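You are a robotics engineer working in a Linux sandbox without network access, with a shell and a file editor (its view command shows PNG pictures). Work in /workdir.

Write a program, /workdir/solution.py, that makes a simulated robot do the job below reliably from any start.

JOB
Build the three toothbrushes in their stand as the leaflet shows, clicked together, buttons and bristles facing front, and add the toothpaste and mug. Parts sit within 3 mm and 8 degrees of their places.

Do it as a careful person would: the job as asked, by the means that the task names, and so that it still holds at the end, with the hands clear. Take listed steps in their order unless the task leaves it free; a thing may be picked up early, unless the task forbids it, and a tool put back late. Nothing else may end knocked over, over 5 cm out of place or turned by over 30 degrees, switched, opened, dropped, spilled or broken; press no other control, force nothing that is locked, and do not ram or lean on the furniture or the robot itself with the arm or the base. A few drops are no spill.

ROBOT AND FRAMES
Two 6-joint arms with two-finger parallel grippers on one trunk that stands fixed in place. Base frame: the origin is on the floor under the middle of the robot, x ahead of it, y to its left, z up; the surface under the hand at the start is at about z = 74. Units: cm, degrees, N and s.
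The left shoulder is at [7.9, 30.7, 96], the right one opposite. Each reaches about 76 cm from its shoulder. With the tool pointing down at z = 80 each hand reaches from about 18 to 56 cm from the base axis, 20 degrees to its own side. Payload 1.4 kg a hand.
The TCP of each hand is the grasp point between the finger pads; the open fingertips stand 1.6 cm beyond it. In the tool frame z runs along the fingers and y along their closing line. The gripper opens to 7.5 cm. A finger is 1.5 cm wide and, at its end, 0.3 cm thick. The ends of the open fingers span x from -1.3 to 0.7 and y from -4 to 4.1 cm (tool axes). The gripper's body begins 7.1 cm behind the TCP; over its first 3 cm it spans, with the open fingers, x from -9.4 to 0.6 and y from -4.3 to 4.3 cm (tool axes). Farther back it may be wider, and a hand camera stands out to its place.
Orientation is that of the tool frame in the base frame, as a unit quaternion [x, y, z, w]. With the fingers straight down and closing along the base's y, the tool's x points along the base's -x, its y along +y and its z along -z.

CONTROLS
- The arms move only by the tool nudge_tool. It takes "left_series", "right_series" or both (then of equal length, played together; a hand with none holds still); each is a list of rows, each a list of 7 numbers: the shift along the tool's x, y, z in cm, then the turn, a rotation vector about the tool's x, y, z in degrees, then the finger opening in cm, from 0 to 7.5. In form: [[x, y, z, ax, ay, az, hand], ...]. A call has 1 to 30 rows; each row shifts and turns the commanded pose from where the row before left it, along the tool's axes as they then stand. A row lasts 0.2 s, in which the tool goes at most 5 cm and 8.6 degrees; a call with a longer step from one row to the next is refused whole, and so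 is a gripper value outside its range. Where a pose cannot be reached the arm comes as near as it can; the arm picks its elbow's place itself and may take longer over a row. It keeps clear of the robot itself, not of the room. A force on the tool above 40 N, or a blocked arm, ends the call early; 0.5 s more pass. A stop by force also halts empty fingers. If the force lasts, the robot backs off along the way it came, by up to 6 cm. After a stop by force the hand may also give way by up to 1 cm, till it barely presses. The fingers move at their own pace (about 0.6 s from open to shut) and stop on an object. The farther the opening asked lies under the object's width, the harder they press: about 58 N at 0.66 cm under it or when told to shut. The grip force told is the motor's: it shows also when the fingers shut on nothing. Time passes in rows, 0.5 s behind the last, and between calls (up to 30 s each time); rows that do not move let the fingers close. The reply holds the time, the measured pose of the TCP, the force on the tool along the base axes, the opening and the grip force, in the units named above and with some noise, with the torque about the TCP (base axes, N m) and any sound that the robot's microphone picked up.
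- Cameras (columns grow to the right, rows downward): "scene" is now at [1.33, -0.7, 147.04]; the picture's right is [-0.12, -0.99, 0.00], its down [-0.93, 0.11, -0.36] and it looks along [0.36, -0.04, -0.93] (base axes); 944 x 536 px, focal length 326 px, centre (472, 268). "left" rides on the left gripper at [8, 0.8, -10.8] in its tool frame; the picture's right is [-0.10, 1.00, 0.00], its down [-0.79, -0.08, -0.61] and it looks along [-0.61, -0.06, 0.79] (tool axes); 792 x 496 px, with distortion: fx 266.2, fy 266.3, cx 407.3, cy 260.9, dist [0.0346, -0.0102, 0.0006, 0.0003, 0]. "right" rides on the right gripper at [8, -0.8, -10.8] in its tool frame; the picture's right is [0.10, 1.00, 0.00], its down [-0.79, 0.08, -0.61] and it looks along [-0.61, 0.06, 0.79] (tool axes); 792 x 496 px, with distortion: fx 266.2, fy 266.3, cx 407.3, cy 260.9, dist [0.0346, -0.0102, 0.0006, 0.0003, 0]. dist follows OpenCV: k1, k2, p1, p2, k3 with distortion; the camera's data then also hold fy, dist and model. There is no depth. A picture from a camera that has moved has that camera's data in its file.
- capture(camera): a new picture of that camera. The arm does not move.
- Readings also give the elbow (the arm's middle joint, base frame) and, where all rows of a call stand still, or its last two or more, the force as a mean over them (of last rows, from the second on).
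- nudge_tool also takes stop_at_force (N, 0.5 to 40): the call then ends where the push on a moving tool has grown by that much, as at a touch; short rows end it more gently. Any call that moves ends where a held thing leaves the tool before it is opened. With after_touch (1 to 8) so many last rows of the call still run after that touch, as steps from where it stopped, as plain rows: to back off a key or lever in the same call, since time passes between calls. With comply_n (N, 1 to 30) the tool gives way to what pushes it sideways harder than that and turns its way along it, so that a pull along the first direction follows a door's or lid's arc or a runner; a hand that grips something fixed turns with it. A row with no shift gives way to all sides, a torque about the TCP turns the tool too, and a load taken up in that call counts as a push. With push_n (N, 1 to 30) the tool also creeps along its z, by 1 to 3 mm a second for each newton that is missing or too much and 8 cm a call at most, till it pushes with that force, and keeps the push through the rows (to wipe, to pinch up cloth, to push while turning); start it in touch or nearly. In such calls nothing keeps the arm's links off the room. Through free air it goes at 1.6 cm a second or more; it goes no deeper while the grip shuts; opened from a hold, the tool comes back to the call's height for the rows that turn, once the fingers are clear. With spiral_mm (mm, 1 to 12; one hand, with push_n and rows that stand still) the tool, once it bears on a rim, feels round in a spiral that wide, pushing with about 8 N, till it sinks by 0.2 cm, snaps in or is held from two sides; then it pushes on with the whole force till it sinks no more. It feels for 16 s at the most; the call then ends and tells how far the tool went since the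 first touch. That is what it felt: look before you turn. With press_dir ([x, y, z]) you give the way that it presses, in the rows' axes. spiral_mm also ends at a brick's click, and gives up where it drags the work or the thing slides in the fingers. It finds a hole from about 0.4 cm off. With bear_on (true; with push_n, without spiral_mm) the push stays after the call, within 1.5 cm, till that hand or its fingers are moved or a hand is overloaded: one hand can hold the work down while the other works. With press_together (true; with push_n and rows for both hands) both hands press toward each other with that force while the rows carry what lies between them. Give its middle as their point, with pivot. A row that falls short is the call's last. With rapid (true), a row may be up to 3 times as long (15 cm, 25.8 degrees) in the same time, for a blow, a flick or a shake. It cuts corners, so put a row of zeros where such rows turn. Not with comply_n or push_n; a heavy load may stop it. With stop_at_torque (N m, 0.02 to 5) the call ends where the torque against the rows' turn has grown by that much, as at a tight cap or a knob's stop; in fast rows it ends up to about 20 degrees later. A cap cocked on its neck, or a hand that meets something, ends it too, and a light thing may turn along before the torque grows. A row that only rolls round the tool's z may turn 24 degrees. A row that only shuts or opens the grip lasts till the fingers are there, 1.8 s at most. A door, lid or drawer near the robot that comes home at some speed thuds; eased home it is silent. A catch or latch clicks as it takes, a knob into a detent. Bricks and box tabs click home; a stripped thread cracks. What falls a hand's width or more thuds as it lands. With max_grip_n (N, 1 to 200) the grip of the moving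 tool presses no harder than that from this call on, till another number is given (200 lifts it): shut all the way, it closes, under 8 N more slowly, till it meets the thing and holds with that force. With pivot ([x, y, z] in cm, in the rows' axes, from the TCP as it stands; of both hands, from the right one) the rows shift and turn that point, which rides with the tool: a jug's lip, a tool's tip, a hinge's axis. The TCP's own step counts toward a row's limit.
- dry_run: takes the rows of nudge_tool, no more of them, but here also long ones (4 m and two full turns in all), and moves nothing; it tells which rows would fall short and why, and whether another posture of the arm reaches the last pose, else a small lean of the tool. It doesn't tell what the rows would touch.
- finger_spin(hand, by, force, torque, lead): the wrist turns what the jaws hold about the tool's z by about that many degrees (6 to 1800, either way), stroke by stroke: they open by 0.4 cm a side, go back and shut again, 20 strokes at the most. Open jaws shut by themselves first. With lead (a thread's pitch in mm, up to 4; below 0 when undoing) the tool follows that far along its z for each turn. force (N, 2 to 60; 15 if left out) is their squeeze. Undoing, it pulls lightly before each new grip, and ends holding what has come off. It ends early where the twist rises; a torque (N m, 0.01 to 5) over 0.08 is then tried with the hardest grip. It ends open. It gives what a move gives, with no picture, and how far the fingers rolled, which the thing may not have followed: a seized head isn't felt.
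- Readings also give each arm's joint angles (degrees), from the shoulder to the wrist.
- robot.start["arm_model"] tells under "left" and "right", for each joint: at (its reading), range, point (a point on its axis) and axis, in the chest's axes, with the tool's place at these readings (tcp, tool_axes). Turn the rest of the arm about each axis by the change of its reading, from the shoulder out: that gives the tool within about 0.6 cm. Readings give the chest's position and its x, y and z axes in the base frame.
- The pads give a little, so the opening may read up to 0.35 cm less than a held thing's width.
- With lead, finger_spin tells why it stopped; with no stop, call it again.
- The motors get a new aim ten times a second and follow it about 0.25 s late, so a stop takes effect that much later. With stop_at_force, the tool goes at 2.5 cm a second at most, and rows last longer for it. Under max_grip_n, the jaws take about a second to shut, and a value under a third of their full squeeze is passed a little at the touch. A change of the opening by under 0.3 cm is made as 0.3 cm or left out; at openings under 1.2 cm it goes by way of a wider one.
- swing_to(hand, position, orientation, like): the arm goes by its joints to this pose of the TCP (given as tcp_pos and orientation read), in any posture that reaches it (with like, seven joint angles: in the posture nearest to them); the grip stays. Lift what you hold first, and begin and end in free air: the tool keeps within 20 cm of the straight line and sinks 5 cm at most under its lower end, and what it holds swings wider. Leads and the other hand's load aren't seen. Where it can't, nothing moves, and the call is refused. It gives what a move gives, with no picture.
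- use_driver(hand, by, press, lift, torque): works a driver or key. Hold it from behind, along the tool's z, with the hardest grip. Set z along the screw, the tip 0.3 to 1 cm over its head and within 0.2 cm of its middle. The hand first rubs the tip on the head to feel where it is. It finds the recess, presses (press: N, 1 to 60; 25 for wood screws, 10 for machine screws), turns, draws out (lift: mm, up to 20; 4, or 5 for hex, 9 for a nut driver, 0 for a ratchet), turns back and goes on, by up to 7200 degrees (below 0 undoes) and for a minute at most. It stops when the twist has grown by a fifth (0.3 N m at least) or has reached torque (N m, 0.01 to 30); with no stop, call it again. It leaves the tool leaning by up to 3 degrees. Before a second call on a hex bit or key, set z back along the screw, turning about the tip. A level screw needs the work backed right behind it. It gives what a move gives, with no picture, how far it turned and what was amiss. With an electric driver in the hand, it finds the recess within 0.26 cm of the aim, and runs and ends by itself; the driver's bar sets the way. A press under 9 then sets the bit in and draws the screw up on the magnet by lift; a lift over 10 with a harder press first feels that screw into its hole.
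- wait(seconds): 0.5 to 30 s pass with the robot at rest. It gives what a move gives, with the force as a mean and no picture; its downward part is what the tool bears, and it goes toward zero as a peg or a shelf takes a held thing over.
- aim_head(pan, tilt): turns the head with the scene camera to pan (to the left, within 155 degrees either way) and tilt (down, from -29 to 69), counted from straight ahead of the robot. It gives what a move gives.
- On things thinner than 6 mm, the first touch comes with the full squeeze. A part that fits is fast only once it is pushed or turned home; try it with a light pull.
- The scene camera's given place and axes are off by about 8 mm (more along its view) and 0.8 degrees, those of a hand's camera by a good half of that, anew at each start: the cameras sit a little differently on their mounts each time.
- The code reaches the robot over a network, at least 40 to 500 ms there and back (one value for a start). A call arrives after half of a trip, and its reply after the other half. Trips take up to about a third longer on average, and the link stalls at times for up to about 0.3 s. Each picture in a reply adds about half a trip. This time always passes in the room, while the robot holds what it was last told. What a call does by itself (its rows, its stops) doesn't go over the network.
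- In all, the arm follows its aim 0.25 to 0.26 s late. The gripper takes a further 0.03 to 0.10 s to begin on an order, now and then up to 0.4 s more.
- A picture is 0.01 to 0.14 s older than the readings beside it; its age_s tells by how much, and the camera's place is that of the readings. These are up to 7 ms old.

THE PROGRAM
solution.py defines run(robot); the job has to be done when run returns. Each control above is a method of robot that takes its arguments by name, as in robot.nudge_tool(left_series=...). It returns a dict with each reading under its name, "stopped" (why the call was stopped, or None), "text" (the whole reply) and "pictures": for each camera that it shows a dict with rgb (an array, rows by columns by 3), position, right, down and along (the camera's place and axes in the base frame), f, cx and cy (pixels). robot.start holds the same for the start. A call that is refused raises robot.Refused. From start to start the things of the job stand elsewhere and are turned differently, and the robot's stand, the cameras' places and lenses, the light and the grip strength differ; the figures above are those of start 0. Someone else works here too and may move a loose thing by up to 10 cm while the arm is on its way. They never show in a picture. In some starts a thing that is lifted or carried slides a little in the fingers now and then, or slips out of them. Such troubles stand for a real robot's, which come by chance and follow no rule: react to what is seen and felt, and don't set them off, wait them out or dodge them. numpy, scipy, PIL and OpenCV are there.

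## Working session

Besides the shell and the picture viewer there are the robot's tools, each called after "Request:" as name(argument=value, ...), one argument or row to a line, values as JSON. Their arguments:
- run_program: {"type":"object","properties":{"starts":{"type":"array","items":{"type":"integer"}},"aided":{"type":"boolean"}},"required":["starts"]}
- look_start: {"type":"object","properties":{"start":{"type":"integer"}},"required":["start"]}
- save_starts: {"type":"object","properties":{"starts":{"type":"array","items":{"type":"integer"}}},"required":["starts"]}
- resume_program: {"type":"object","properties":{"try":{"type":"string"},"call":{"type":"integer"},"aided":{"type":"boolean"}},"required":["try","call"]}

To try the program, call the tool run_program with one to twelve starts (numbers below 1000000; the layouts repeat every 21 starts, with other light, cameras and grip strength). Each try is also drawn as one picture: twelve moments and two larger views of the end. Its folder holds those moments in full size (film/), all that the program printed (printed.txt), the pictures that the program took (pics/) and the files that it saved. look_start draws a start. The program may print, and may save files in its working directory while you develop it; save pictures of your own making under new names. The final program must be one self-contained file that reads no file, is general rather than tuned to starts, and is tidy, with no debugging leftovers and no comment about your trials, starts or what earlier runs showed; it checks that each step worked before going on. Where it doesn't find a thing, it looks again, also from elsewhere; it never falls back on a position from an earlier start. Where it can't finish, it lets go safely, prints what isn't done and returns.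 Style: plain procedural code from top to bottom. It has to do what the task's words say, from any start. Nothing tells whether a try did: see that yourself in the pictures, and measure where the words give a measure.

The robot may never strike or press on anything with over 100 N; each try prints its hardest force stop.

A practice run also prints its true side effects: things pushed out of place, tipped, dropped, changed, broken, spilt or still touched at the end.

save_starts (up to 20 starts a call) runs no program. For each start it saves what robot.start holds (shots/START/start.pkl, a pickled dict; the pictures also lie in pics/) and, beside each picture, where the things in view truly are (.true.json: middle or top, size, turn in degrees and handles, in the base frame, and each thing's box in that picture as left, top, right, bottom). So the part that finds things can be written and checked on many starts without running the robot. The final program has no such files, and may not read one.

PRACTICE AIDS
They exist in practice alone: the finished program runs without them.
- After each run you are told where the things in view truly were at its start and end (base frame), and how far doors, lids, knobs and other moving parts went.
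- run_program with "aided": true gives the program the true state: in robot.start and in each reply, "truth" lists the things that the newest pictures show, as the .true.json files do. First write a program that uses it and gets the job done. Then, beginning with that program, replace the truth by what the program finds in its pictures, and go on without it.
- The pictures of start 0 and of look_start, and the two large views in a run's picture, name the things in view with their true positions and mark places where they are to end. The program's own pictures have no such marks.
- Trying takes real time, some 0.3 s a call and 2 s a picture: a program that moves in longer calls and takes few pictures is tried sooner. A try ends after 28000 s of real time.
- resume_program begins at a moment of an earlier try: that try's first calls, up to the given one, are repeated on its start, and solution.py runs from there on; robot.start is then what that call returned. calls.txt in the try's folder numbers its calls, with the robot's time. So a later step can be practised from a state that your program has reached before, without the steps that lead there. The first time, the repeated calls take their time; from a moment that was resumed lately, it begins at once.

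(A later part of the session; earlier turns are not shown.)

View /workdir/dev/a.png

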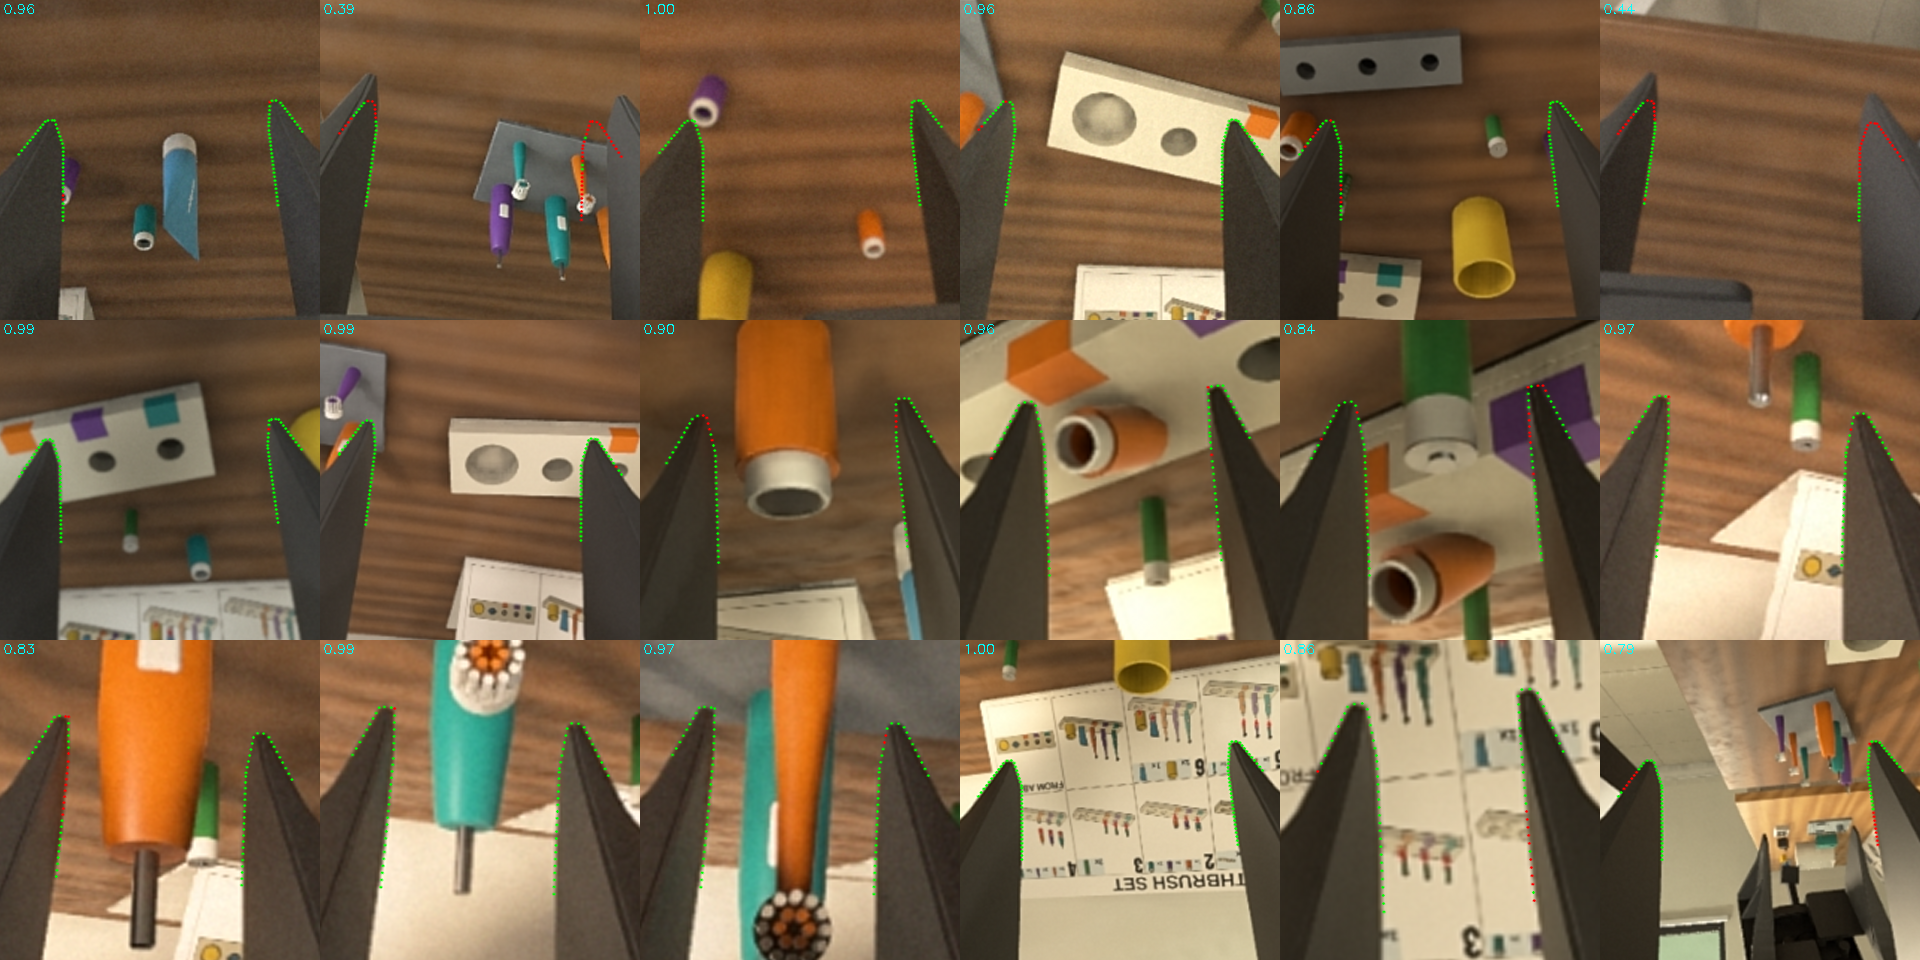

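```bash
cd /workdir; ls; ls dev dev/src; cat dev/build.py; cat dev/src/00_head.py dev/src/10_geometry.py
```

```text
dev
pics
runs
shots
solution.py
start0
dev:
__pycache__
a.png
b.png
ba.py
baf.py
build.py
cal.py
dump.py
dv.py
ex.py
fits.pkl
k.py
kin.py
lib.py
m.py
mont.py
mont0.png
mont18.png
mont9.png
p
p6
shape.pkl
src
t1.py
t10.py
t11.py
t12.py
t13.py
t14.py
t15.py
t16.py
t2.py
t3.py
t4.py
t5.py
t6.py
t7.py
t8.py
t9.py
v.py
x10.pkl

dev/src:
00_head.py
10_geometry.py
20_shapes.py
30_vision.py
import glob,sys,os
os.chdir('/workdir/dev')
parts=[open(f).read().strip('\n') for f in sorted(glob.glob('src/*.py'))]
text='\n\n\n'.join(parts)+'\n'
open('lib.py','w').write(text)
if len(sys.argv)>1:
    if sys.argv[1]=='final': open('../solution.py','w').write(text)
    else: open('../solution.py','w').write(text+'\n\n'+'\n\n'.join(open(f).read() for f in sys.argv[1:]))
"""Builds three toothbrushes in their stand and adds the toothpaste and the mug.

Units are cm, degrees and N. Poses are 4 x 4 matrices; a thing's own frame has its origin in
the middle of its foot, z up along its axis and its front toward -y.
"""
import cv2
import numpy as np
from numpy.linalg import inv, norm
from scipy.optimize import least_squares
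from scipy.spatial import ConvexHull
from scipy.spatial.transform import Rotation

TABLE = 74.0

# The arms.
SIDE = {"left": 1, "right": -1}
ARM_BASE = {"left": np.array([6.0, 30, 96]), "right": np.array([6.0, -30, 96])}
UPPER_ARM, FOREARM, WRIST_LINK = 26.4, np.array([24.5, 0, 6]), 7.4
WRIST_CENTRE = np.array([-4.4, 0, -16.63])
FINGERS_DOWN = np.diag([-1.0, 1, -1, 1])
JOINT_RANGE = np.array([[-110, -60, 22, -88, -88, -118], [110, 118, 165, 88, 88, 118]])
STIFFNESS = np.radians([75, 75, 75, 10, 10, 10])

# Colours: direction from grey in the plane of log(red / green) and log(blue / green), how far
# the direction may stray, and the least distance from grey.
HUES = {"teal": (183, 17, 0.35), "blue": (155, 15, 0.22), "purple": (59, 28, 0.3),
        "green": (228, 24, 0.3), "yellow": (277, 10, 0.55), "orange": (296, 10, 0.78)}
WOOD_TINT = np.array([0.29, -0.31])

# The stand and what goes into it.
BRUSH_HOLES = {"teal": (-13.5, 0.4), "purple": (-7.2, 0.4), "orange": (-0.9, 0.4)}
TUBE_HOLE, MUG_HOLE = (5.4, 0.4), (12.5, 0.0)
STAND_TOP, HOLE_FLOOR, BOARD_TOP = 2.8, 0.8, 0.8
# ---------------------------------------------------------------- poses

def spin(axis, degrees):
    """Turns about the x, y or z axis (0, 1, 2) as 4 x 4 matrices."""
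    angle = np.radians(degrees)
    i, j = (axis + 1) % 3, (axis + 2) % 3
    pose = np.zeros(np.shape(angle) + (4, 4)) + np.eye(4)
    pose[..., i, i] = pose[..., j, j] = np.cos(angle)
    pose[..., j, i] = np.sin(angle)
    pose[..., i, j] = -np.sin(angle)
    return pose


def shift(offset):
    offset = np.asarray(offset, float)
    pose = np.zeros(offset.shape[:-1] + (4, 4)) + np.eye(4)
    pose[..., :3, 3] = offset
    return pose


def motion(step):
    """The pose of a shift (cm) followed by a rotation vector (degrees)."""
    pose = shift(step[:3])
    pose[:3, :3] = cv2.Rodrigues(np.radians(np.asarray(step[3:], float)))[0]
    return pose


def step_between(start, end):
    """The shift and rotation vector, in the axes of start, that lead to end."""
    pose = inv(start) @ end
    return np.r_[pose[:3, 3], Rotation.from_matrix(pose[:3, :3]).as_rotvec(degrees=True)]


def carry(pose, points):
    return np.asarray(points) @ np.swapaxes(pose[..., :3, :3], -1, -2) + pose[..., None, :3, 3]


def upright(place, yaw=0.0):
    return shift(place) @ spin(2, yaw)


def yaw_of(pose):
    return np.degrees(np.arctan2(pose[1, 0], pose[0, 0]))


def tilt_of(pose):
    return np.degrees(np.arccos(np.clip(pose[2, 2], -1, 1)))


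def wrap(degrees, period=360):
    return (degrees + period / 2) % period - period / 2


def unit(vectors):
    return vectors / (norm(vectors, axis=-1, keepdims=True) + 1e-12)


def slopes(function, at, size=1e-3):
    """A function's value and its Jacobian."""
    value = function(at)
    return value, np.stack([function(at + size * e) - value for e in np.eye(len(at))], -1) / size


# ---------------------------------------------------------------- the arms' geometry

def links(hand, joints):
    """Poses of the elbow, the wrist's first joint, the wrist's centre and the tool."""
    q = np.moveaxis(np.asarray(joints, float), -1, 0)
    elbow = shift(ARM_BASE[hand]) @ spin(2, q[0]) @ shift([2, 0, 0]) @ spin(1, q[1]) @ shift([0, 0, UPPER_ARM])
    knuckle = elbow @ spin(1, q[2] - 90) @ shift(FOREARM)
    wrist = knuckle @ spin(1, q[3] - 90) @ shift([0, 0, -WRIST_LINK]) @ spin(0, q[4]) @ spin(2, q[5])
    return elbow, knuckle, wrist, wrist @ FINGERS_DOWN @ shift(-WRIST_CENTRE)


def solve_joints(hand, tool):
    """The joint angles of tool poses; not a number where the arm is too short."""
    wrist = carry(tool, [WRIST_CENTRE])[..., 0, :] - ARM_BASE[hand]
    heading = np.degrees(np.arctan2(wrist[..., 1], wrist[..., 0]))
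    local = spin(2, -heading) @ tool @ FINGERS_DOWN
    lean = np.arctan2(-local[..., 0, 2], local[..., 2, 2])
    sway = -np.degrees(np.arcsin(np.clip(local[..., 1, 2], -1, 1)))
    rolled = spin(0, -sway) @ spin(1, np.degrees(lean)) @ local
    out = np.hypot(wrist[..., 0], wrist[..., 1]) - 2 - WRIST_LINK * np.sin(lean)
    up = wrist[..., 2] + WRIST_LINK * np.cos(lean)
    fore = norm(FOREARM)
    cosine = (out ** 2 + up ** 2 - UPPER_ARM ** 2 - fore ** 2) / (2 * UPPER_ARM * fore)
    bend = np.arccos(np.where(abs(cosine) < 1, cosine, np.nan))
    shoulder = np.degrees(np.arctan2(out, up) - np.arctan2(fore * np.sin(bend), UPPER_ARM + fore * np.cos(bend)))
    elbow = np.degrees(bend + np.arctan2(FOREARM[2], FOREARM[0]))
    return np.stack([heading, shoulder, elbow, 180 - np.degrees(lean) - shoulder - elbow, sway,
                     np.degrees(np.arctan2(rolled[..., 1, 0], rolled[..., 0, 0]))], -1)


def joint_room(joints):
    """Degrees left to the nearest joint limit."""
    room = np.minimum(joints - JOINT_RANGE[0], JOINT_RANGE[1] - joints).min(-1)
    return np.nan_to_num(room, nan=-99)


def hand_pose(place, yaw, pitch):
    """The tool at a place, heading along yaw, its fingers raised by pitch from straight down."""
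    return shift(place) @ spin(2, yaw) @ spin(1, -np.asarray(pitch)) @ FINGERS_DOWN


def jacobian(hand, joints):
    """Shift (cm) and turn (degrees) of the tool along the base axes for a degree of each joint."""
    tool = links(hand, joints)[3]
    moved = links(hand, joints + 1e-3 * np.eye(6))[3]
    turns = Rotation.from_matrix(moved[:, :3, :3] @ tool[:3, :3].T).as_rotvec(degrees=True)
    return np.c_[moved[:, :3, 3] - tool[:3, 3], turns].T / 1e-3


def read_joints(hand, reply):
    """Joint angles from a reply, sharpened by the finer reading of the tool's pose."""
    told, side = reply[hand + "_joint angles"], SIDE[hand]
    joints = np.array([-side * told[0], told[1], told[3], told[4], side * (told[5] - 90), side * told[6]])
    tool = links(hand, joints)[3]
    turn = Rotation.from_quat(reply[hand + "_orientation"]) * Rotation.from_matrix(tool[:3, :3].T)
    miss = np.r_[reply[hand + "_tcp_pos"] - tool[:3, 3], turn.as_rotvec(degrees=True)]
    weights = np.repeat([6.0, 0.9], 3)
    rows = jacobian(hand, joints) * weights[:, None]
    return joints + np.linalg.solve(rows.T @ rows + np.eye(6), rows.T @ (miss * weights))
```

```bash
cd /workdir; cat dev/src/20_shapes.py dev/src/30_vision.py; cat dev/dv.py; ls runs
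```

```text
# ---------------------------------------------------------------- shapes, as sets of convex solids

def solid(points, colour, traced=True):
    """The convex hull of points. The outline of a traced solid is looked for in pictures."""
    points = np.asarray(points, float)
    hull = ConvexHull(points)
    faces = hull.equations
    edges, sides = [], []
    for face, (corners, others) in enumerate(zip(hull.simplices, hull.neighbors)):
        for k, other in enumerate(others):
            if other > face and faces[face, :3] @ faces[other, :3] < 1 - 1e-9:
                edges.append(points[np.delete(corners, k)])
                sides.append(faces[[face, other]])
    middle = (points.min(0) + points.max(0)) / 2
    return dict(colour=colour, traced=traced, planes=np.unique(faces.round(7), axis=0), edges=np.array(edges),
                sides=np.array(sides), middle=middle, size=norm(points - middle, axis=1).max())


def lathe(profile, centre=(0, 0)):
    """Rings of points around a vertical axis, one for each (height, radius)."""
    angles = np.linspace(0, 2 * np.pi, 40, endpoint=False)
    return np.concatenate([np.c_[centre[0] + radius * np.cos(angles), centre[1] + radius * np.sin(angles),
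                                 np.full(40, height)] for height, radius in profile])


def box(xs, ys, zs):
    return np.array([(x, y, z) for x in xs for y in ys for z in zs])


def hole(centre, radius, height):
    return solid(lathe([(height - 0.01, radius), (height + 0.01, radius)], centre), "shade")


def stand_shape():
    xs, ys = (-17, 17), (-4.25, 4.25)
    shape = [solid(box(xs, ys, (0, STAND_TOP - 0.02)), None, False),
             solid(box(xs, ys, (STAND_TOP - 0.02, STAND_TOP)), "white"),
             hole(TUBE_HOLE, 1.65, STAND_TOP), hole(MUG_HOLE, 2.86, STAND_TOP)]
    for colour, (x, y) in BRUSH_HOLES.items():
        shape.append(hole((x, y), 1.25, STAND_TOP))
        shape.append(solid(box((x - 1.4, x + 1.4), (-4.27, -2.2), (STAND_TOP - 0.01, STAND_TOP + 0.02)), colour))
        shape.append(solid(box((x - 1.4, x + 1.4), (-4.27, -4.2), (0.5, STAND_TOP)), colour, False))
    return shape


def part_shape(kind, colour):
    if kind == "sleeve":
        return [solid(lathe([(0, 1.2), (4, 1.2)]), colour), solid(lathe([(4, 1.0), (4.8, 1.0)]), "white"),
                hole((0, 0), 0.76, 4.8)]
    if kind == "battery":
        return [solid(lathe([(0, 0.7), (3.9, 0.7)]), colour), solid(lathe([(3.9, 0.7), (4.9, 0.7)]), "white")]
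    if kind == "motor":
        body = [(0, 1.2), (2, 1.25), (5, 1.25), (6.5, 1.17), (7.6, 1.04), (8.6, 0.85)]
        return [solid(lathe(body), colour), solid(lathe([(8.6, 0.22), (10.4, 0.22)]), "steel"),
                solid(box((-0.45, 0.45), (-1.32, -1.1), (3.0, 4.8)), "white")]
    if kind == "head":
        disc = carry(shift([0, 0, 6.8]) @ spin(0, 90), lathe([(-0.35, 0.7), (1.1, 0.7)]))
        return [solid(lathe([(0, 0.7), (2, 0.62), (6.2, 0.32)]), colour), solid(disc, "white")]
    if kind == "tube":
        body = np.r_[lathe([(2.4, 1.6)]), box((-2.4, 2.4), (-0.12, 0.12), (12.6,))]
        return [solid(lathe([(0, 1.6), (2.4, 1.6)]), "white"), solid(body, colour)]
    if kind == "mug":
        return [solid(lathe([(0, 2.8), (8.5, 2.8)]), colour)]
    if kind == "board":
        return [solid(box((-9.5, 9.5), (-6, 6), (0, BOARD_TOP)), colour)]
    return [solid(box((-7.5, 7.5), (-2, 2), (0, 1.8)), colour)]


def hand_shape(opening):
    """The fingers and the gripper's body in the tool frame."""
    shape = [solid(box((-9.4, 0.6), (-4.8, 4.8), (-12, -7.1)), "black", False)]
    tip = [(0.0, 0, 1.6), (-0.6, 0, 1.6), (0.0, 0.2, 1.6), (-0.6, 0.2, 1.6),
           (0.5, 0, -0.5), (0.5, 0.8, -0.5), (-2.6, 0, -0.5), (-2.6, 0.5, -0.5)]
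    root = [(0.5, 0, -0.5), (0.5, 0.9, -0.5), (-2.6, 0, -0.5), (0.7, 2.4, -4), (0.7, 2.7, -7.1),
            (0.7, 0.2, -7.1), (-9.4, 0.2, -7.1), (-9.4, 1.5, -7.1)]
    for side in (1, -1):
        shape.append(solid((np.array(tip) + [0, opening / 2, 0]) * [1, side, 1], "black"))
        shape.append(solid((np.array(root) + [0, opening / 2, 0]) * [1, side, 1], "black", False))
    return shape
# ---------------------------------------------------------------- pictures

def camera_pose(picture):
    pose = shift(picture["position"])
    left, _, right = np.linalg.svd(np.array([picture["right"], picture["down"], picture["along"]]).T)
    pose[:3, :3] = left @ right
    return pose


def make_view(picture, pose):
    return dict(rgb=picture["rgb"].astype(np.float32), pose=pose,
                focal=np.array([picture["f"], picture.get("fy", picture["f"])]),
                centre=np.array([picture["cx"], picture["cy"]]) - 0.5, lens=picture.get("dist", np.zeros(5)))


def project(view, points):
    local = (points - view["pose"][:3, 3]) @ view["pose"][:3, :3]
    flat = local[..., :2] / np.maximum(local[..., 2:], 1e-3)
    square = np.minimum((flat ** 2).sum(-1, keepdims=True), 3.6)
    k1, k2, p1, p2, _ = view["lens"]
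    skew = 2 * flat[..., :1] * flat[..., 1:] * [p1, p2] + (square + 2 * flat ** 2) * [p2, p1]
    return view["centre"] + view["focal"] * (flat * (1 + k1 * square + k2 * square ** 2) + skew)


def point_at(view, pixel, height):
    """Where the ray through a pixel meets a level plane."""
    flat = np.zeros(2)
    for _ in range(8):
        flat += (pixel - project(view, carry(view["pose"], [[*flat, 1]]))[0]) / view["focal"]
    ray = view["pose"][:3, :3] @ [*flat, 1]
    return view["pose"][:3, 3] + ray * (height - view["pose"][2, 3]) / min(ray[2], -1e-6)


def in_picture(view, pixels, border=5):
    return ((pixels > border) & (pixels < np.array(view["rgb"].shape[1::-1]) - border)).all(-1)


def sample(image, pixels):
    return cv2.remap(image, pixels.astype(np.float32), None, cv2.INTER_LINEAR, borderMode=cv2.BORDER_REPLICATE)


def table_grid(xs, ys, pitch, height=TABLE):
    x, y = np.meshgrid(np.arange(*xs, pitch), np.arange(*ys, pitch))
    return np.stack([x, y, np.full(x.shape, height)], -1)


def wood_colour(view):
    """The colour of the table, which tells how this camera and this light tint things."""
    pixels = project(view, table_grid((28, 62), (-35, 45), 1.0))
    colours = sample(view["rgb"], pixels)[in_picture(view, pixels)] + 4
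    red, blue = np.log(colours[:, [0, 2]] / colours[:, [1]]).T
    return np.median(colours[(red > 0.2) & (red < 0.55) & (blue < -0.2) & (blue > -0.7)], axis=0)


def ramp(value, low, high):
    return np.clip((value - low) / (high - low), 0, 1)


def likeness(rgb, colour, wood):
    """From 0 to 1, how well picture values fit a named colour."""
    level = np.log((rgb + 4) / wood)
    red = level[..., 0] - level[..., 1] + WOOD_TINT[0]
    blue = level[..., 2] - level[..., 1] + WOOD_TINT[1]
    strength, light = np.hypot(red, blue), level[..., 1]
    if colour in HUES:
        hue, stray, least = HUES[colour]
        off = abs(wrap(np.degrees(np.arctan2(blue, red)) - hue))
        return ramp(off, stray * 1.3, stray * 0.7) * ramp(strength, least * 0.8, least * 1.25) * ramp(light, -1.6, -1.1)
    plain = ramp(strength, 0.36, 0.2)
    if colour == "white":
        return plain * ramp(light, -0.3, 0.7)
    if colour == "grey":
        return ramp(np.hypot(red + 0.06, blue - 0.06), 0.22, 0.1) * ramp(light, -0.8, -0.4) * ramp(light, 0.9, 0.6)
    if colour == "steel":
        return plain * ramp(light, 0.8, 0.3)
    if colour == "black":
        return ramp(strength, 0.4, 0.22) * ramp(light, 0.1, -0.35)
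    if colour == "wood":
        return ramp(np.hypot(red - WOOD_TINT[0], blue - WOOD_TINT[1]), 0.33, 0.23)
    return ramp(light, 1.15, -0.35) * 1.5


# ---------------------------------------------------------------- fitting shapes to pictures

def hidden(eye, points, blockers):
    """Which points lie behind or in one of the blockers, a list of (pose, shape)."""
    covered = np.zeros(len(points), bool)
    for pose, shape in blockers:
        start = carry(inv(pose), [eye])[0]
        rays = carry(inv(pose), points) - start
        lengths = norm(rays, axis=1)
        rays = rays / lengths[:, None]
        for piece in shape:
            near = np.flatnonzero(~covered & (norm(np.cross(rays, piece["middle"] - start), axis=1) < piece["size"]))
            if len(near):
                rate = rays[near] @ piece["planes"][:, :3].T + 1e-12
                depth = -(piece["planes"] @ [*start, 1]) / rate
                enter, leave = np.where(rate < 0, depth, 0).max(1), np.where(rate > 0, depth, np.inf).min(1)
                covered[near] = (enter < leave - 1e-4) & (enter < lengths[near] - 0.06)
    return covered


def outline(view, shape, pose, blockers=(), spacing=2.5):
    """Points on the visible outlines of a shape, in its own frame, with their outward directions."""
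    eye = carry(inv(pose), [view["pose"][:3, 3]])[0]
    points, outward, colours, pieces = [], [], [], []
    for number, piece in enumerate(shape):
        facing = piece["sides"] @ [*eye, 1] > 0
        edges = piece["edges"][facing[:, 0] != facing[:, 1]]
        if not piece["traced"] or not len(edges):
            continue
        ends = unit(edges - eye)
        marks = np.r_[0, np.cumsum(norm(ends[:, 1] - ends[:, 0], axis=1))]
        count = int(np.clip(marks[-1] * view["focal"][0] / spacing, 8, 140))
        number_of, share = np.divmod(np.interp((np.arange(count) + 0.5) * marks[-1] / count, marks,
                                               np.arange(len(marks))), 1)
        start, end = edges[number_of.astype(int)].transpose(1, 0, 2)
        across = unit(np.cross(start - eye, end - eye))
        points.append(start + share[:, None] * (end - start))
        outward.append(across * np.sign(across @ (eye - piece["middle"]))[:, None])
        colours += [piece["colour"]] * count
        pieces += [number] * count
    points, outward = np.concatenate(points), np.concatenate(outward)
    placed = carry(pose, points)
    pixels = project(view, placed)
    normals = unit(project(view, carry(pose, points + 0.01 * outward)) - pixels)
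    seen = in_picture(view, pixels) & ~hidden(view["pose"][:3, 3], placed, [(pose, shape)])
    margin = 2 * outward * norm(points - eye, axis=1, keepdims=True) / view["focal"][0]
    for side in (1, -1):
        seen[seen] = ~hidden(view["pose"][:3, 3], carry(pose, (points + side * margin)[seen]), blockers)
    colours, beyond = np.array(colours), eye + 3 * (points + margin - eye)
    for colour in set(colours):
        chosen = seen & (colours == colour)
        alike = [piece for piece in shape if piece["colour"] == colour]
        seen[chosen] = ~hidden(eye, beyond[chosen], [(np.eye(4), alike)])
    return dict(points=points[seen], pixels=pixels[seen], normals=normals[seen],
                colours=colours[seen], pieces=np.array(pieces)[seen])


def sweep(view, line, reach, stride=1, gap=1.5):
    """The shift in pixels that best lays an outline on the picture, and how well it then fits."""
    steps = np.arange(-reach, reach + 1, stride)
    corner = np.floor(line["pixels"].min(0) - reach - gap - 2).astype(int)
    width, height = np.ceil(line["pixels"].max(0) + reach + gap + 3).astype(int) - corner
    patch = sample(view["rgb"], np.stack(np.meshgrid(np.arange(width), np.arange(height)), -1) + corner)
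    total = np.zeros((len(steps), len(steps)))
    for colour in set(line["colours"]):
        chart, chosen = likeness(patch, colour, view["wood"]), line["colours"] == colour
        for side in (1, -1):
            spots = np.round(line["pixels"][chosen] - side * gap * line["normals"][chosen] - corner).astype(int)
            for x, y in spots:
                total += side * chart[y - reach:y + reach + 1:stride, x - reach:x + reach + 1:stride]
    row, column = np.unravel_index(total.argmax(), total.shape)
    return steps[[column, row]], total.max() / len(line["pixels"])


def find_edges(view, line, reach):
    """For each outline point, how far out along its normal its colour ends, and how clearly."""
    steps = np.arange(-reach - 3, reach + 3.01, 0.5)
    grid = line["pixels"][:, None] + steps[:, None] * line["normals"][:, None]
    along = line["normals"][:, None, ::-1] * [0.7, -0.7]
    rgb = sum(sample(view["rgb"], grid + k * along) for k in (-1, 0, 1)) / 3
    member = np.zeros(rgb.shape[:2])
    for colour in set(line["colours"]):
        chosen = line["colours"] == colour
        member[chosen] = likeness(rgb[chosen], colour, view["wood"])
    fall = member[:, 3:-9] - member[:, 9:-3]
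    best = (fall * np.exp(-0.5 * (steps[6:-6] / (reach + 1)) ** 2)).argmax(1)
    rows = np.arange(len(best))[:, None]
    window = ((rgb[rows, best[:, None] + np.arange(13)] + 4) / 255) ** 2.2
    contrast = window[:, :3].mean(1) - window[:, -3:].mean(1)
    slope = np.einsum("nsc,nc->ns", window[:, :-2] - window[:, 2:], contrast)
    slope = np.maximum(slope - 0.25 * slope.max(1, keepdims=True), 0) + 1e-12
    offsets = steps[6 + best] + slope @ np.arange(-2.5, 2.6, 0.5) / slope.sum(1)
    return offsets, fall[rows[:, 0], best]


def fit(view, shape, pose, spread, search=0.0, blockers=(), frame=None):
    """Moves a shape until its outline lies on the picture's edges.

    spread gives how far it may shift and turn along the axes of frame (its own, if None);
    search is how far off (cm) it may be at first. Returns the pose, the share of the outline
    that was found, the number of points found and how firmly they fix the pose.
    """
    frame = pose if frame is None else frame
    rider, step = inv(frame) @ pose, np.zeros(6)
    result = dict(pose=pose, share=0.0, count=0)
    scale = view["focal"][0] / norm(carry(pose, [shape[0]["middle"]])[0] - view["pose"][:3, 3])
    wide = int(np.clip(search * scale, 0, 70))
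    reaches = [reach for reach in (14, 9, 6, 4) if reach < 0.2 * wide * shape[0]["size"] ** 0.4] + [3, 2, 1.5]
    for reach in ([0] if wide > 2 else []) + reaches:
        line = outline(view, shape, frame @ motion(step) @ rider, blockers)
        if len(line["points"]) < 8:
            return result
        if reach:
            offsets, clear = find_edges(view, line, reach)
        else:
            offsets = line["normals"] @ sweep(view, line, wide, 1 + wide // 25, 1.5 + wide / 25)[0]
            clear = np.ones(len(offsets))
        edges = line["pixels"] + offsets[:, None] * line["normals"]
        trust = ramp(clear, 0.1, 0.35) * min(1, 25 / len(offsets)) / 0.3 ** 2
        for _ in range(4):
            misses, rows = slopes(lambda s: ((project(view, carry(frame @ motion(s) @ rider, line["points"]))
                                              - edges) * line["normals"]).sum(1), step)
            weights = trust / (1 + (misses / (reach / 3 if reach else 99)) ** 2)
            firm = rows.T @ (rows * weights[:, None])
            prior = 1 / np.square(spread)
            step = step - np.linalg.solve(firm + np.diag(prior), rows.T @ (weights * misses) + prior * step)
    found = (abs(misses) < 0.9) & (clear > 0.15)
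    shares = {piece: found[line["pieces"] == piece].mean() for piece in set(line["pieces"])}
    return dict(pose=frame @ motion(step) @ rider, share=found.mean(), count=found.sum(), firm=firm,
                shares=shares, line=line, misses=misses, found=found, strain=norm(step / spread))
import pickle,glob,json,sys,time
from lib import *
np.set_printoptions(precision=2,suppress=True,linewidth=220)
def draw(view,results,pad=20,size=330,tag=''):
    px=np.concatenate([r['line']['pixels'] for r in results if 'line' in r]) if any('line' in r for r in results) else np.array([[300,200],[500,300]])
    c=(px.min(0)+px.max(0))/2;half=(px.max(0)-px.min(0)).max()/2+pad;k=size/2/half
    g=(np.stack(np.meshgrid(np.arange(size),np.arange(size)),-1)-size/2)/k+c
    im=np.ascontiguousarray(cv2.remap(view['rgb'],g.astype(np.float32),None,cv2.INTER_CUBIC).clip(0,255).astype(np.uint8)[:,:,::-1])
    for r in results:
        if 'line' not in r: continue
        for u,f in zip(r['line']['pixels'],r['found']): cv2.circle(im,tuple((((u-c)*k+size/2)*16).astype(int)),12,(0,255,0) if f else (0,0,255),-1,cv2.LINE_AA,4)
    cv2.putText(im,tag,(3,13),0,.45,(255,255,0),1);return im
def sheet(ims,cols=6,name='a.png'):
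    ims=list(ims)
    while len(ims)%cols: ims.append(np.zeros_like(ims[0]))
    cv2.imwrite('/workdir/dev/'+name,np.vstack([np.hstack(ims[i:i+cols]) for i in range(0,len(ims),cols)]))
KIND={'battery sleeve':'sleeve','toothbrush battery':'battery','motor unit':'motor','brush head':'head','toothpaste tube':'tube','tooth mug':'mug','peg board':'board','cell block':'block','toothbrush stand':'stand'}
def tpose(t): return upright([*t['centre'][:2],t['foot_top_z'][0]],t['yaw'])
002_start1
004_start0
005_start10
005_start15
005_start4
006_start10
007_start10
008_start14
008_start33
008_start57
009_start14
009_start57
```

View /workdir/start0/pics/000_scene.png

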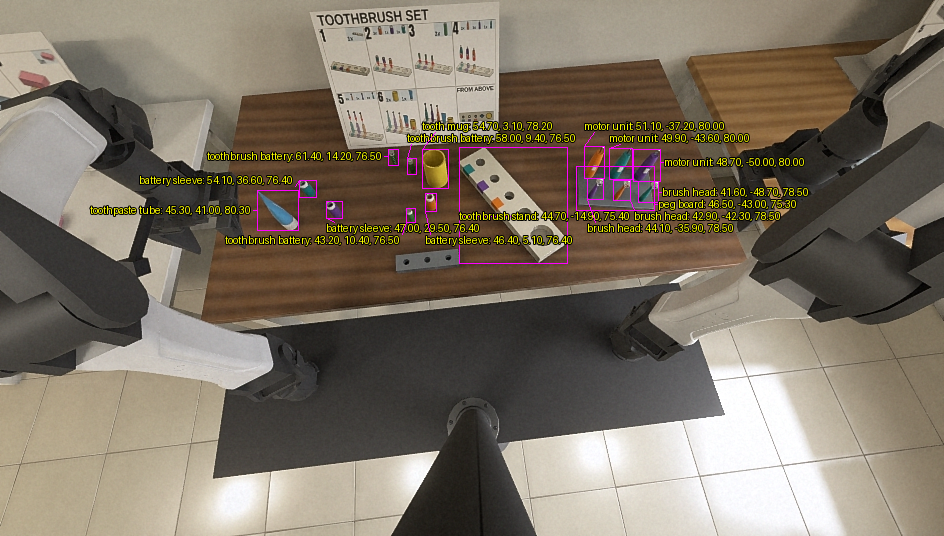

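```bash
cd /workdir; python3 -c "
import json
t=json.load(open('shots/1/pics/000_scene.true.json'))
print(type(t), t.keys() if isinstance(t,dict) else len(t))
for x in (t if isinstance(t,list) else t[list(t.keys())[0]]): print(x)
"; cat solution.py | head -120; cat dev/t15.py; ls runs/007_start10 runs/007_start10/pics | head -60; ls shots/1 shots/1/pics
```

```text
<class 'dict'> dict_keys(['time_s', 'things'])
import sys,pickle
sys.path.insert(0,'/workdir/dev')
from k import *
def run(robot):
  try: run2(robot)
  except Exception as e: print('ERR',e)
def run2(robot):
    S=robot.start;log=[];cmd={h:(pose(h,S)[0],DOWN.copy()) for h in BASE};last=[S]
    rng=np.random.default_rng(1)
    def send(h,qs,tag,**kw):
        P=[cmd[h]]+[fk(h,q) for q in qs];rows=rows_between(P,0)
        for i in range(0,len(rows),30): r=robot.nudge_tool(**{h+'_series':rows[i:i+30]},**kw)
        cmd[h]=P[-1];last[0]=r
        extra=[l for l in r['text'].split('\n') if not l.startswith(('t:','left_','right_','chest','head','left joints','right joints'))]
        if extra: print(tag,extra)
        log.append(dict(h=h,tag=tag,qc=qs[-1],n=len(qs),read={k:v for k,v in r.items() if k not in('pictures','truth')}))
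        return r
    def go(h,q,tag='go'):
        q0=ik(h,*cmd[h],0);n=len(jpath(h,q0,q))-1
        return send(h,[q0+(q-q0)*(i+1)/n for i in range(n)],tag)
    try:
      for h,sg in(('right',-1),):
        for p,yaw,pit in(([45,sg*35,95],0,15),([58,sg*45,92],sg*10,45)):
            q=ik(h,p,ori(yaw,pit));go(h,q)
            qq=q.copy();V=np.array([1,1,-1,1,1,1.])
            for k in range(3):
                for s in(1,-1):
                    for i in range((16,8,6)[k]): qq=qq+s*V*(0.03,0.12,0.4)[k];send(h,[qq],f'step{k}')
            for amp,n in((1.0,8),(1.0,16),(0.6,8)):
                for s in(V,-V,V,-V):
                    send(h,[q+s*1.0,q+s*2.0],'off')
                    send(h,[q+s*amp*(-1)**(i+1)*(1-i/n) for i in range(n)]+[q],f'dither{amp}_{n}')
            for st in(0.07,0.5):
                for s in(V,-V,V,-V):
                    send(h,[q+s*1.0,q+s*2.0],'off');m=int(2/st)
                    send(h,[q+s*2*(1-(i+1)/m) for i in range(m)],f'ramp{st}');send(h,[q]*3,'rest')
        go(h,ik(h,[35,sg*40,98],ori(0,10)))
      T=[]
      for h,p,yaw,pit in(('right',[42,-42,0],-20,10),('right',[60,-42,0],-15,45),('right',[45,-42,0],15,30)):
        go(h,ik(h,[p[0],p[1],98],ori(yaw,pit+10)));go(h,ik(h,[p[0],p[1],80],ori(yaw,pit)))
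        for z in np.arange(79,68,-0.5):
            r=send(h,[ik(h,[p[0],p[1],z],ori(yaw,pit))]*4,'press')
            if r['stopped'] or np.linalg.norm(r[h+'_wrist_force'])>28: break
        for z in np.arange(z,80,1): send(h,[ik(h,[p[0],p[1],z],ori(yaw,pit))]*4,'unpress')
        go(h,ik(h,[p[0],p[1],98],ori(yaw,pit+10)))
    finally: pickle.dump(log,open('log.pkl','wb'))
from dv import *
import cal,v
X=pickle.load(open('x10.pkl','rb'))
ST=stand_shape();SH={}
def shp(k,c): 
    if (k,c) not in SH: SH[k,c]=part_shape(k,c)
    return SH[k,c]
def views(d):
    L=pickle.load(open(f'../runs/{d}/log.pkl','rb'));W={}
    for i,e in enumerate(L):
        h=e['cam'];p,R=cal.campose(h,cal.getq(h,e['read']),X[h],v.Cam(e['pic']));T=shift(p);T[:3,:3]=R
        vw=make_view(e['pic'],T)
        if h not in W: W[h]=wood_colour(vw)
        vw['wood']=W[h];p,R=cal.true_pose(h,cal.getq(h,e['read']),X[h]);T=shift(p);T[:3,:3]=R;vw['tool']=T;vw['hand']=[(T,hand_shape(e['read'][h+'_grip_width']))]
        yield i,e,vw
if __name__=='__main__':
  ims=[]
  for i,e,vw in views('007_start10'):
    if i not in(0,1,2,3,4,11,12,13,14,15,22,23,24,26,33,34,35,37): continue
    k={'sleeve':'sleeve','batt':'battery','motor':'motor','head':'head'}[e['tag'].split()[0]]
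    t=min((t for t in e['truth'] if KIND[t['name']]==k),key=lambda t:norm(t['centre']-vw['tool'][:3,3]))
    t0=time.time();r=fit(vw,shp(k,'green' if k=='battery' else 'orange'),tpose(t)@shift([.5,.5,0]),[2,2,.3,1.5,1.5,5],1.5,vw['hand']);dt=time.time()-t0
    f=fit(vw,vw['hand'][0][1],vw['tool'],[1,1,1,.3,.3,.3],1)
    s=fit(vw,ST,upright([51,0,74],-90),[.4,.4,.4,.5,.5,.5],0.6,vw['hand']+[(r['pose'],shp(k,'orange'))],frame=vw['tool'])
    print(i,e['tag'],round(dt,2),round(r['share'],2),step_between(tpose(t),r['pose']),'| fingers',round(f['share'],2),step_between(vw['tool'],f['pose'])[:3],'| stand',round(s['share'],2),s['count'],(s['pose']@inv(upright([51,0,74],-90))@vw['tool'])[:3,3]-vw['tool'][:3,3])
    ims.append(draw(vw,[r,f],tag=e['tag']))
  sheet(ims)
runs/007_start10:
calls.txt
film
film.png
log.pkl
pics
printed.txt
solution.py

runs/007_start10/pics:
000_left.json
000_left.png
000_right.json
000_right.png
000_scene.json
000_scene.png
008_left.json
008_left.png
015_left.json
015_left.png
017_left.json
017_left.png
021_left.json
021_left.png
029_left.json
029_left.png
030_right.json
030_right.png
033_left.json
033_left.png
034_right.json
034_right.png
037_left.json
037_left.png
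038_right.json
038_right.png
041_right.json
041_right.png
047_left.json
047_left.png
054_left.json
054_left.png
056_left.json
056_left.png
060_left.json
060_left.png
068_left.json
068_left.png
069_right.json
069_right.png
072_left.json
072_left.png
073_right.json
073_right.png
076_left.json
076_left.png
077_right.json
077_right.png
080_right.json
080_right.png
shots/1:
pics
start.pkl

shots/1/pics:
000_left.json
000_left.png
000_left.true.json
000_right.json
000_right.png
000_right.true.json
000_scene.json
000_scene.png
000_scene.true.jsonTraceback (most recent call last):
  File "<string>", line 5, in <module>
    for x in (t if isinstance(t,list) else t[list(t.keys())[0]]): print(x)
              ^^^^^^^^^^^^^^^^^^^^^^^^^^^^^^^^^^^^^^^^^^^^^^^^^
TypeError: 'float' object is not iterable
```

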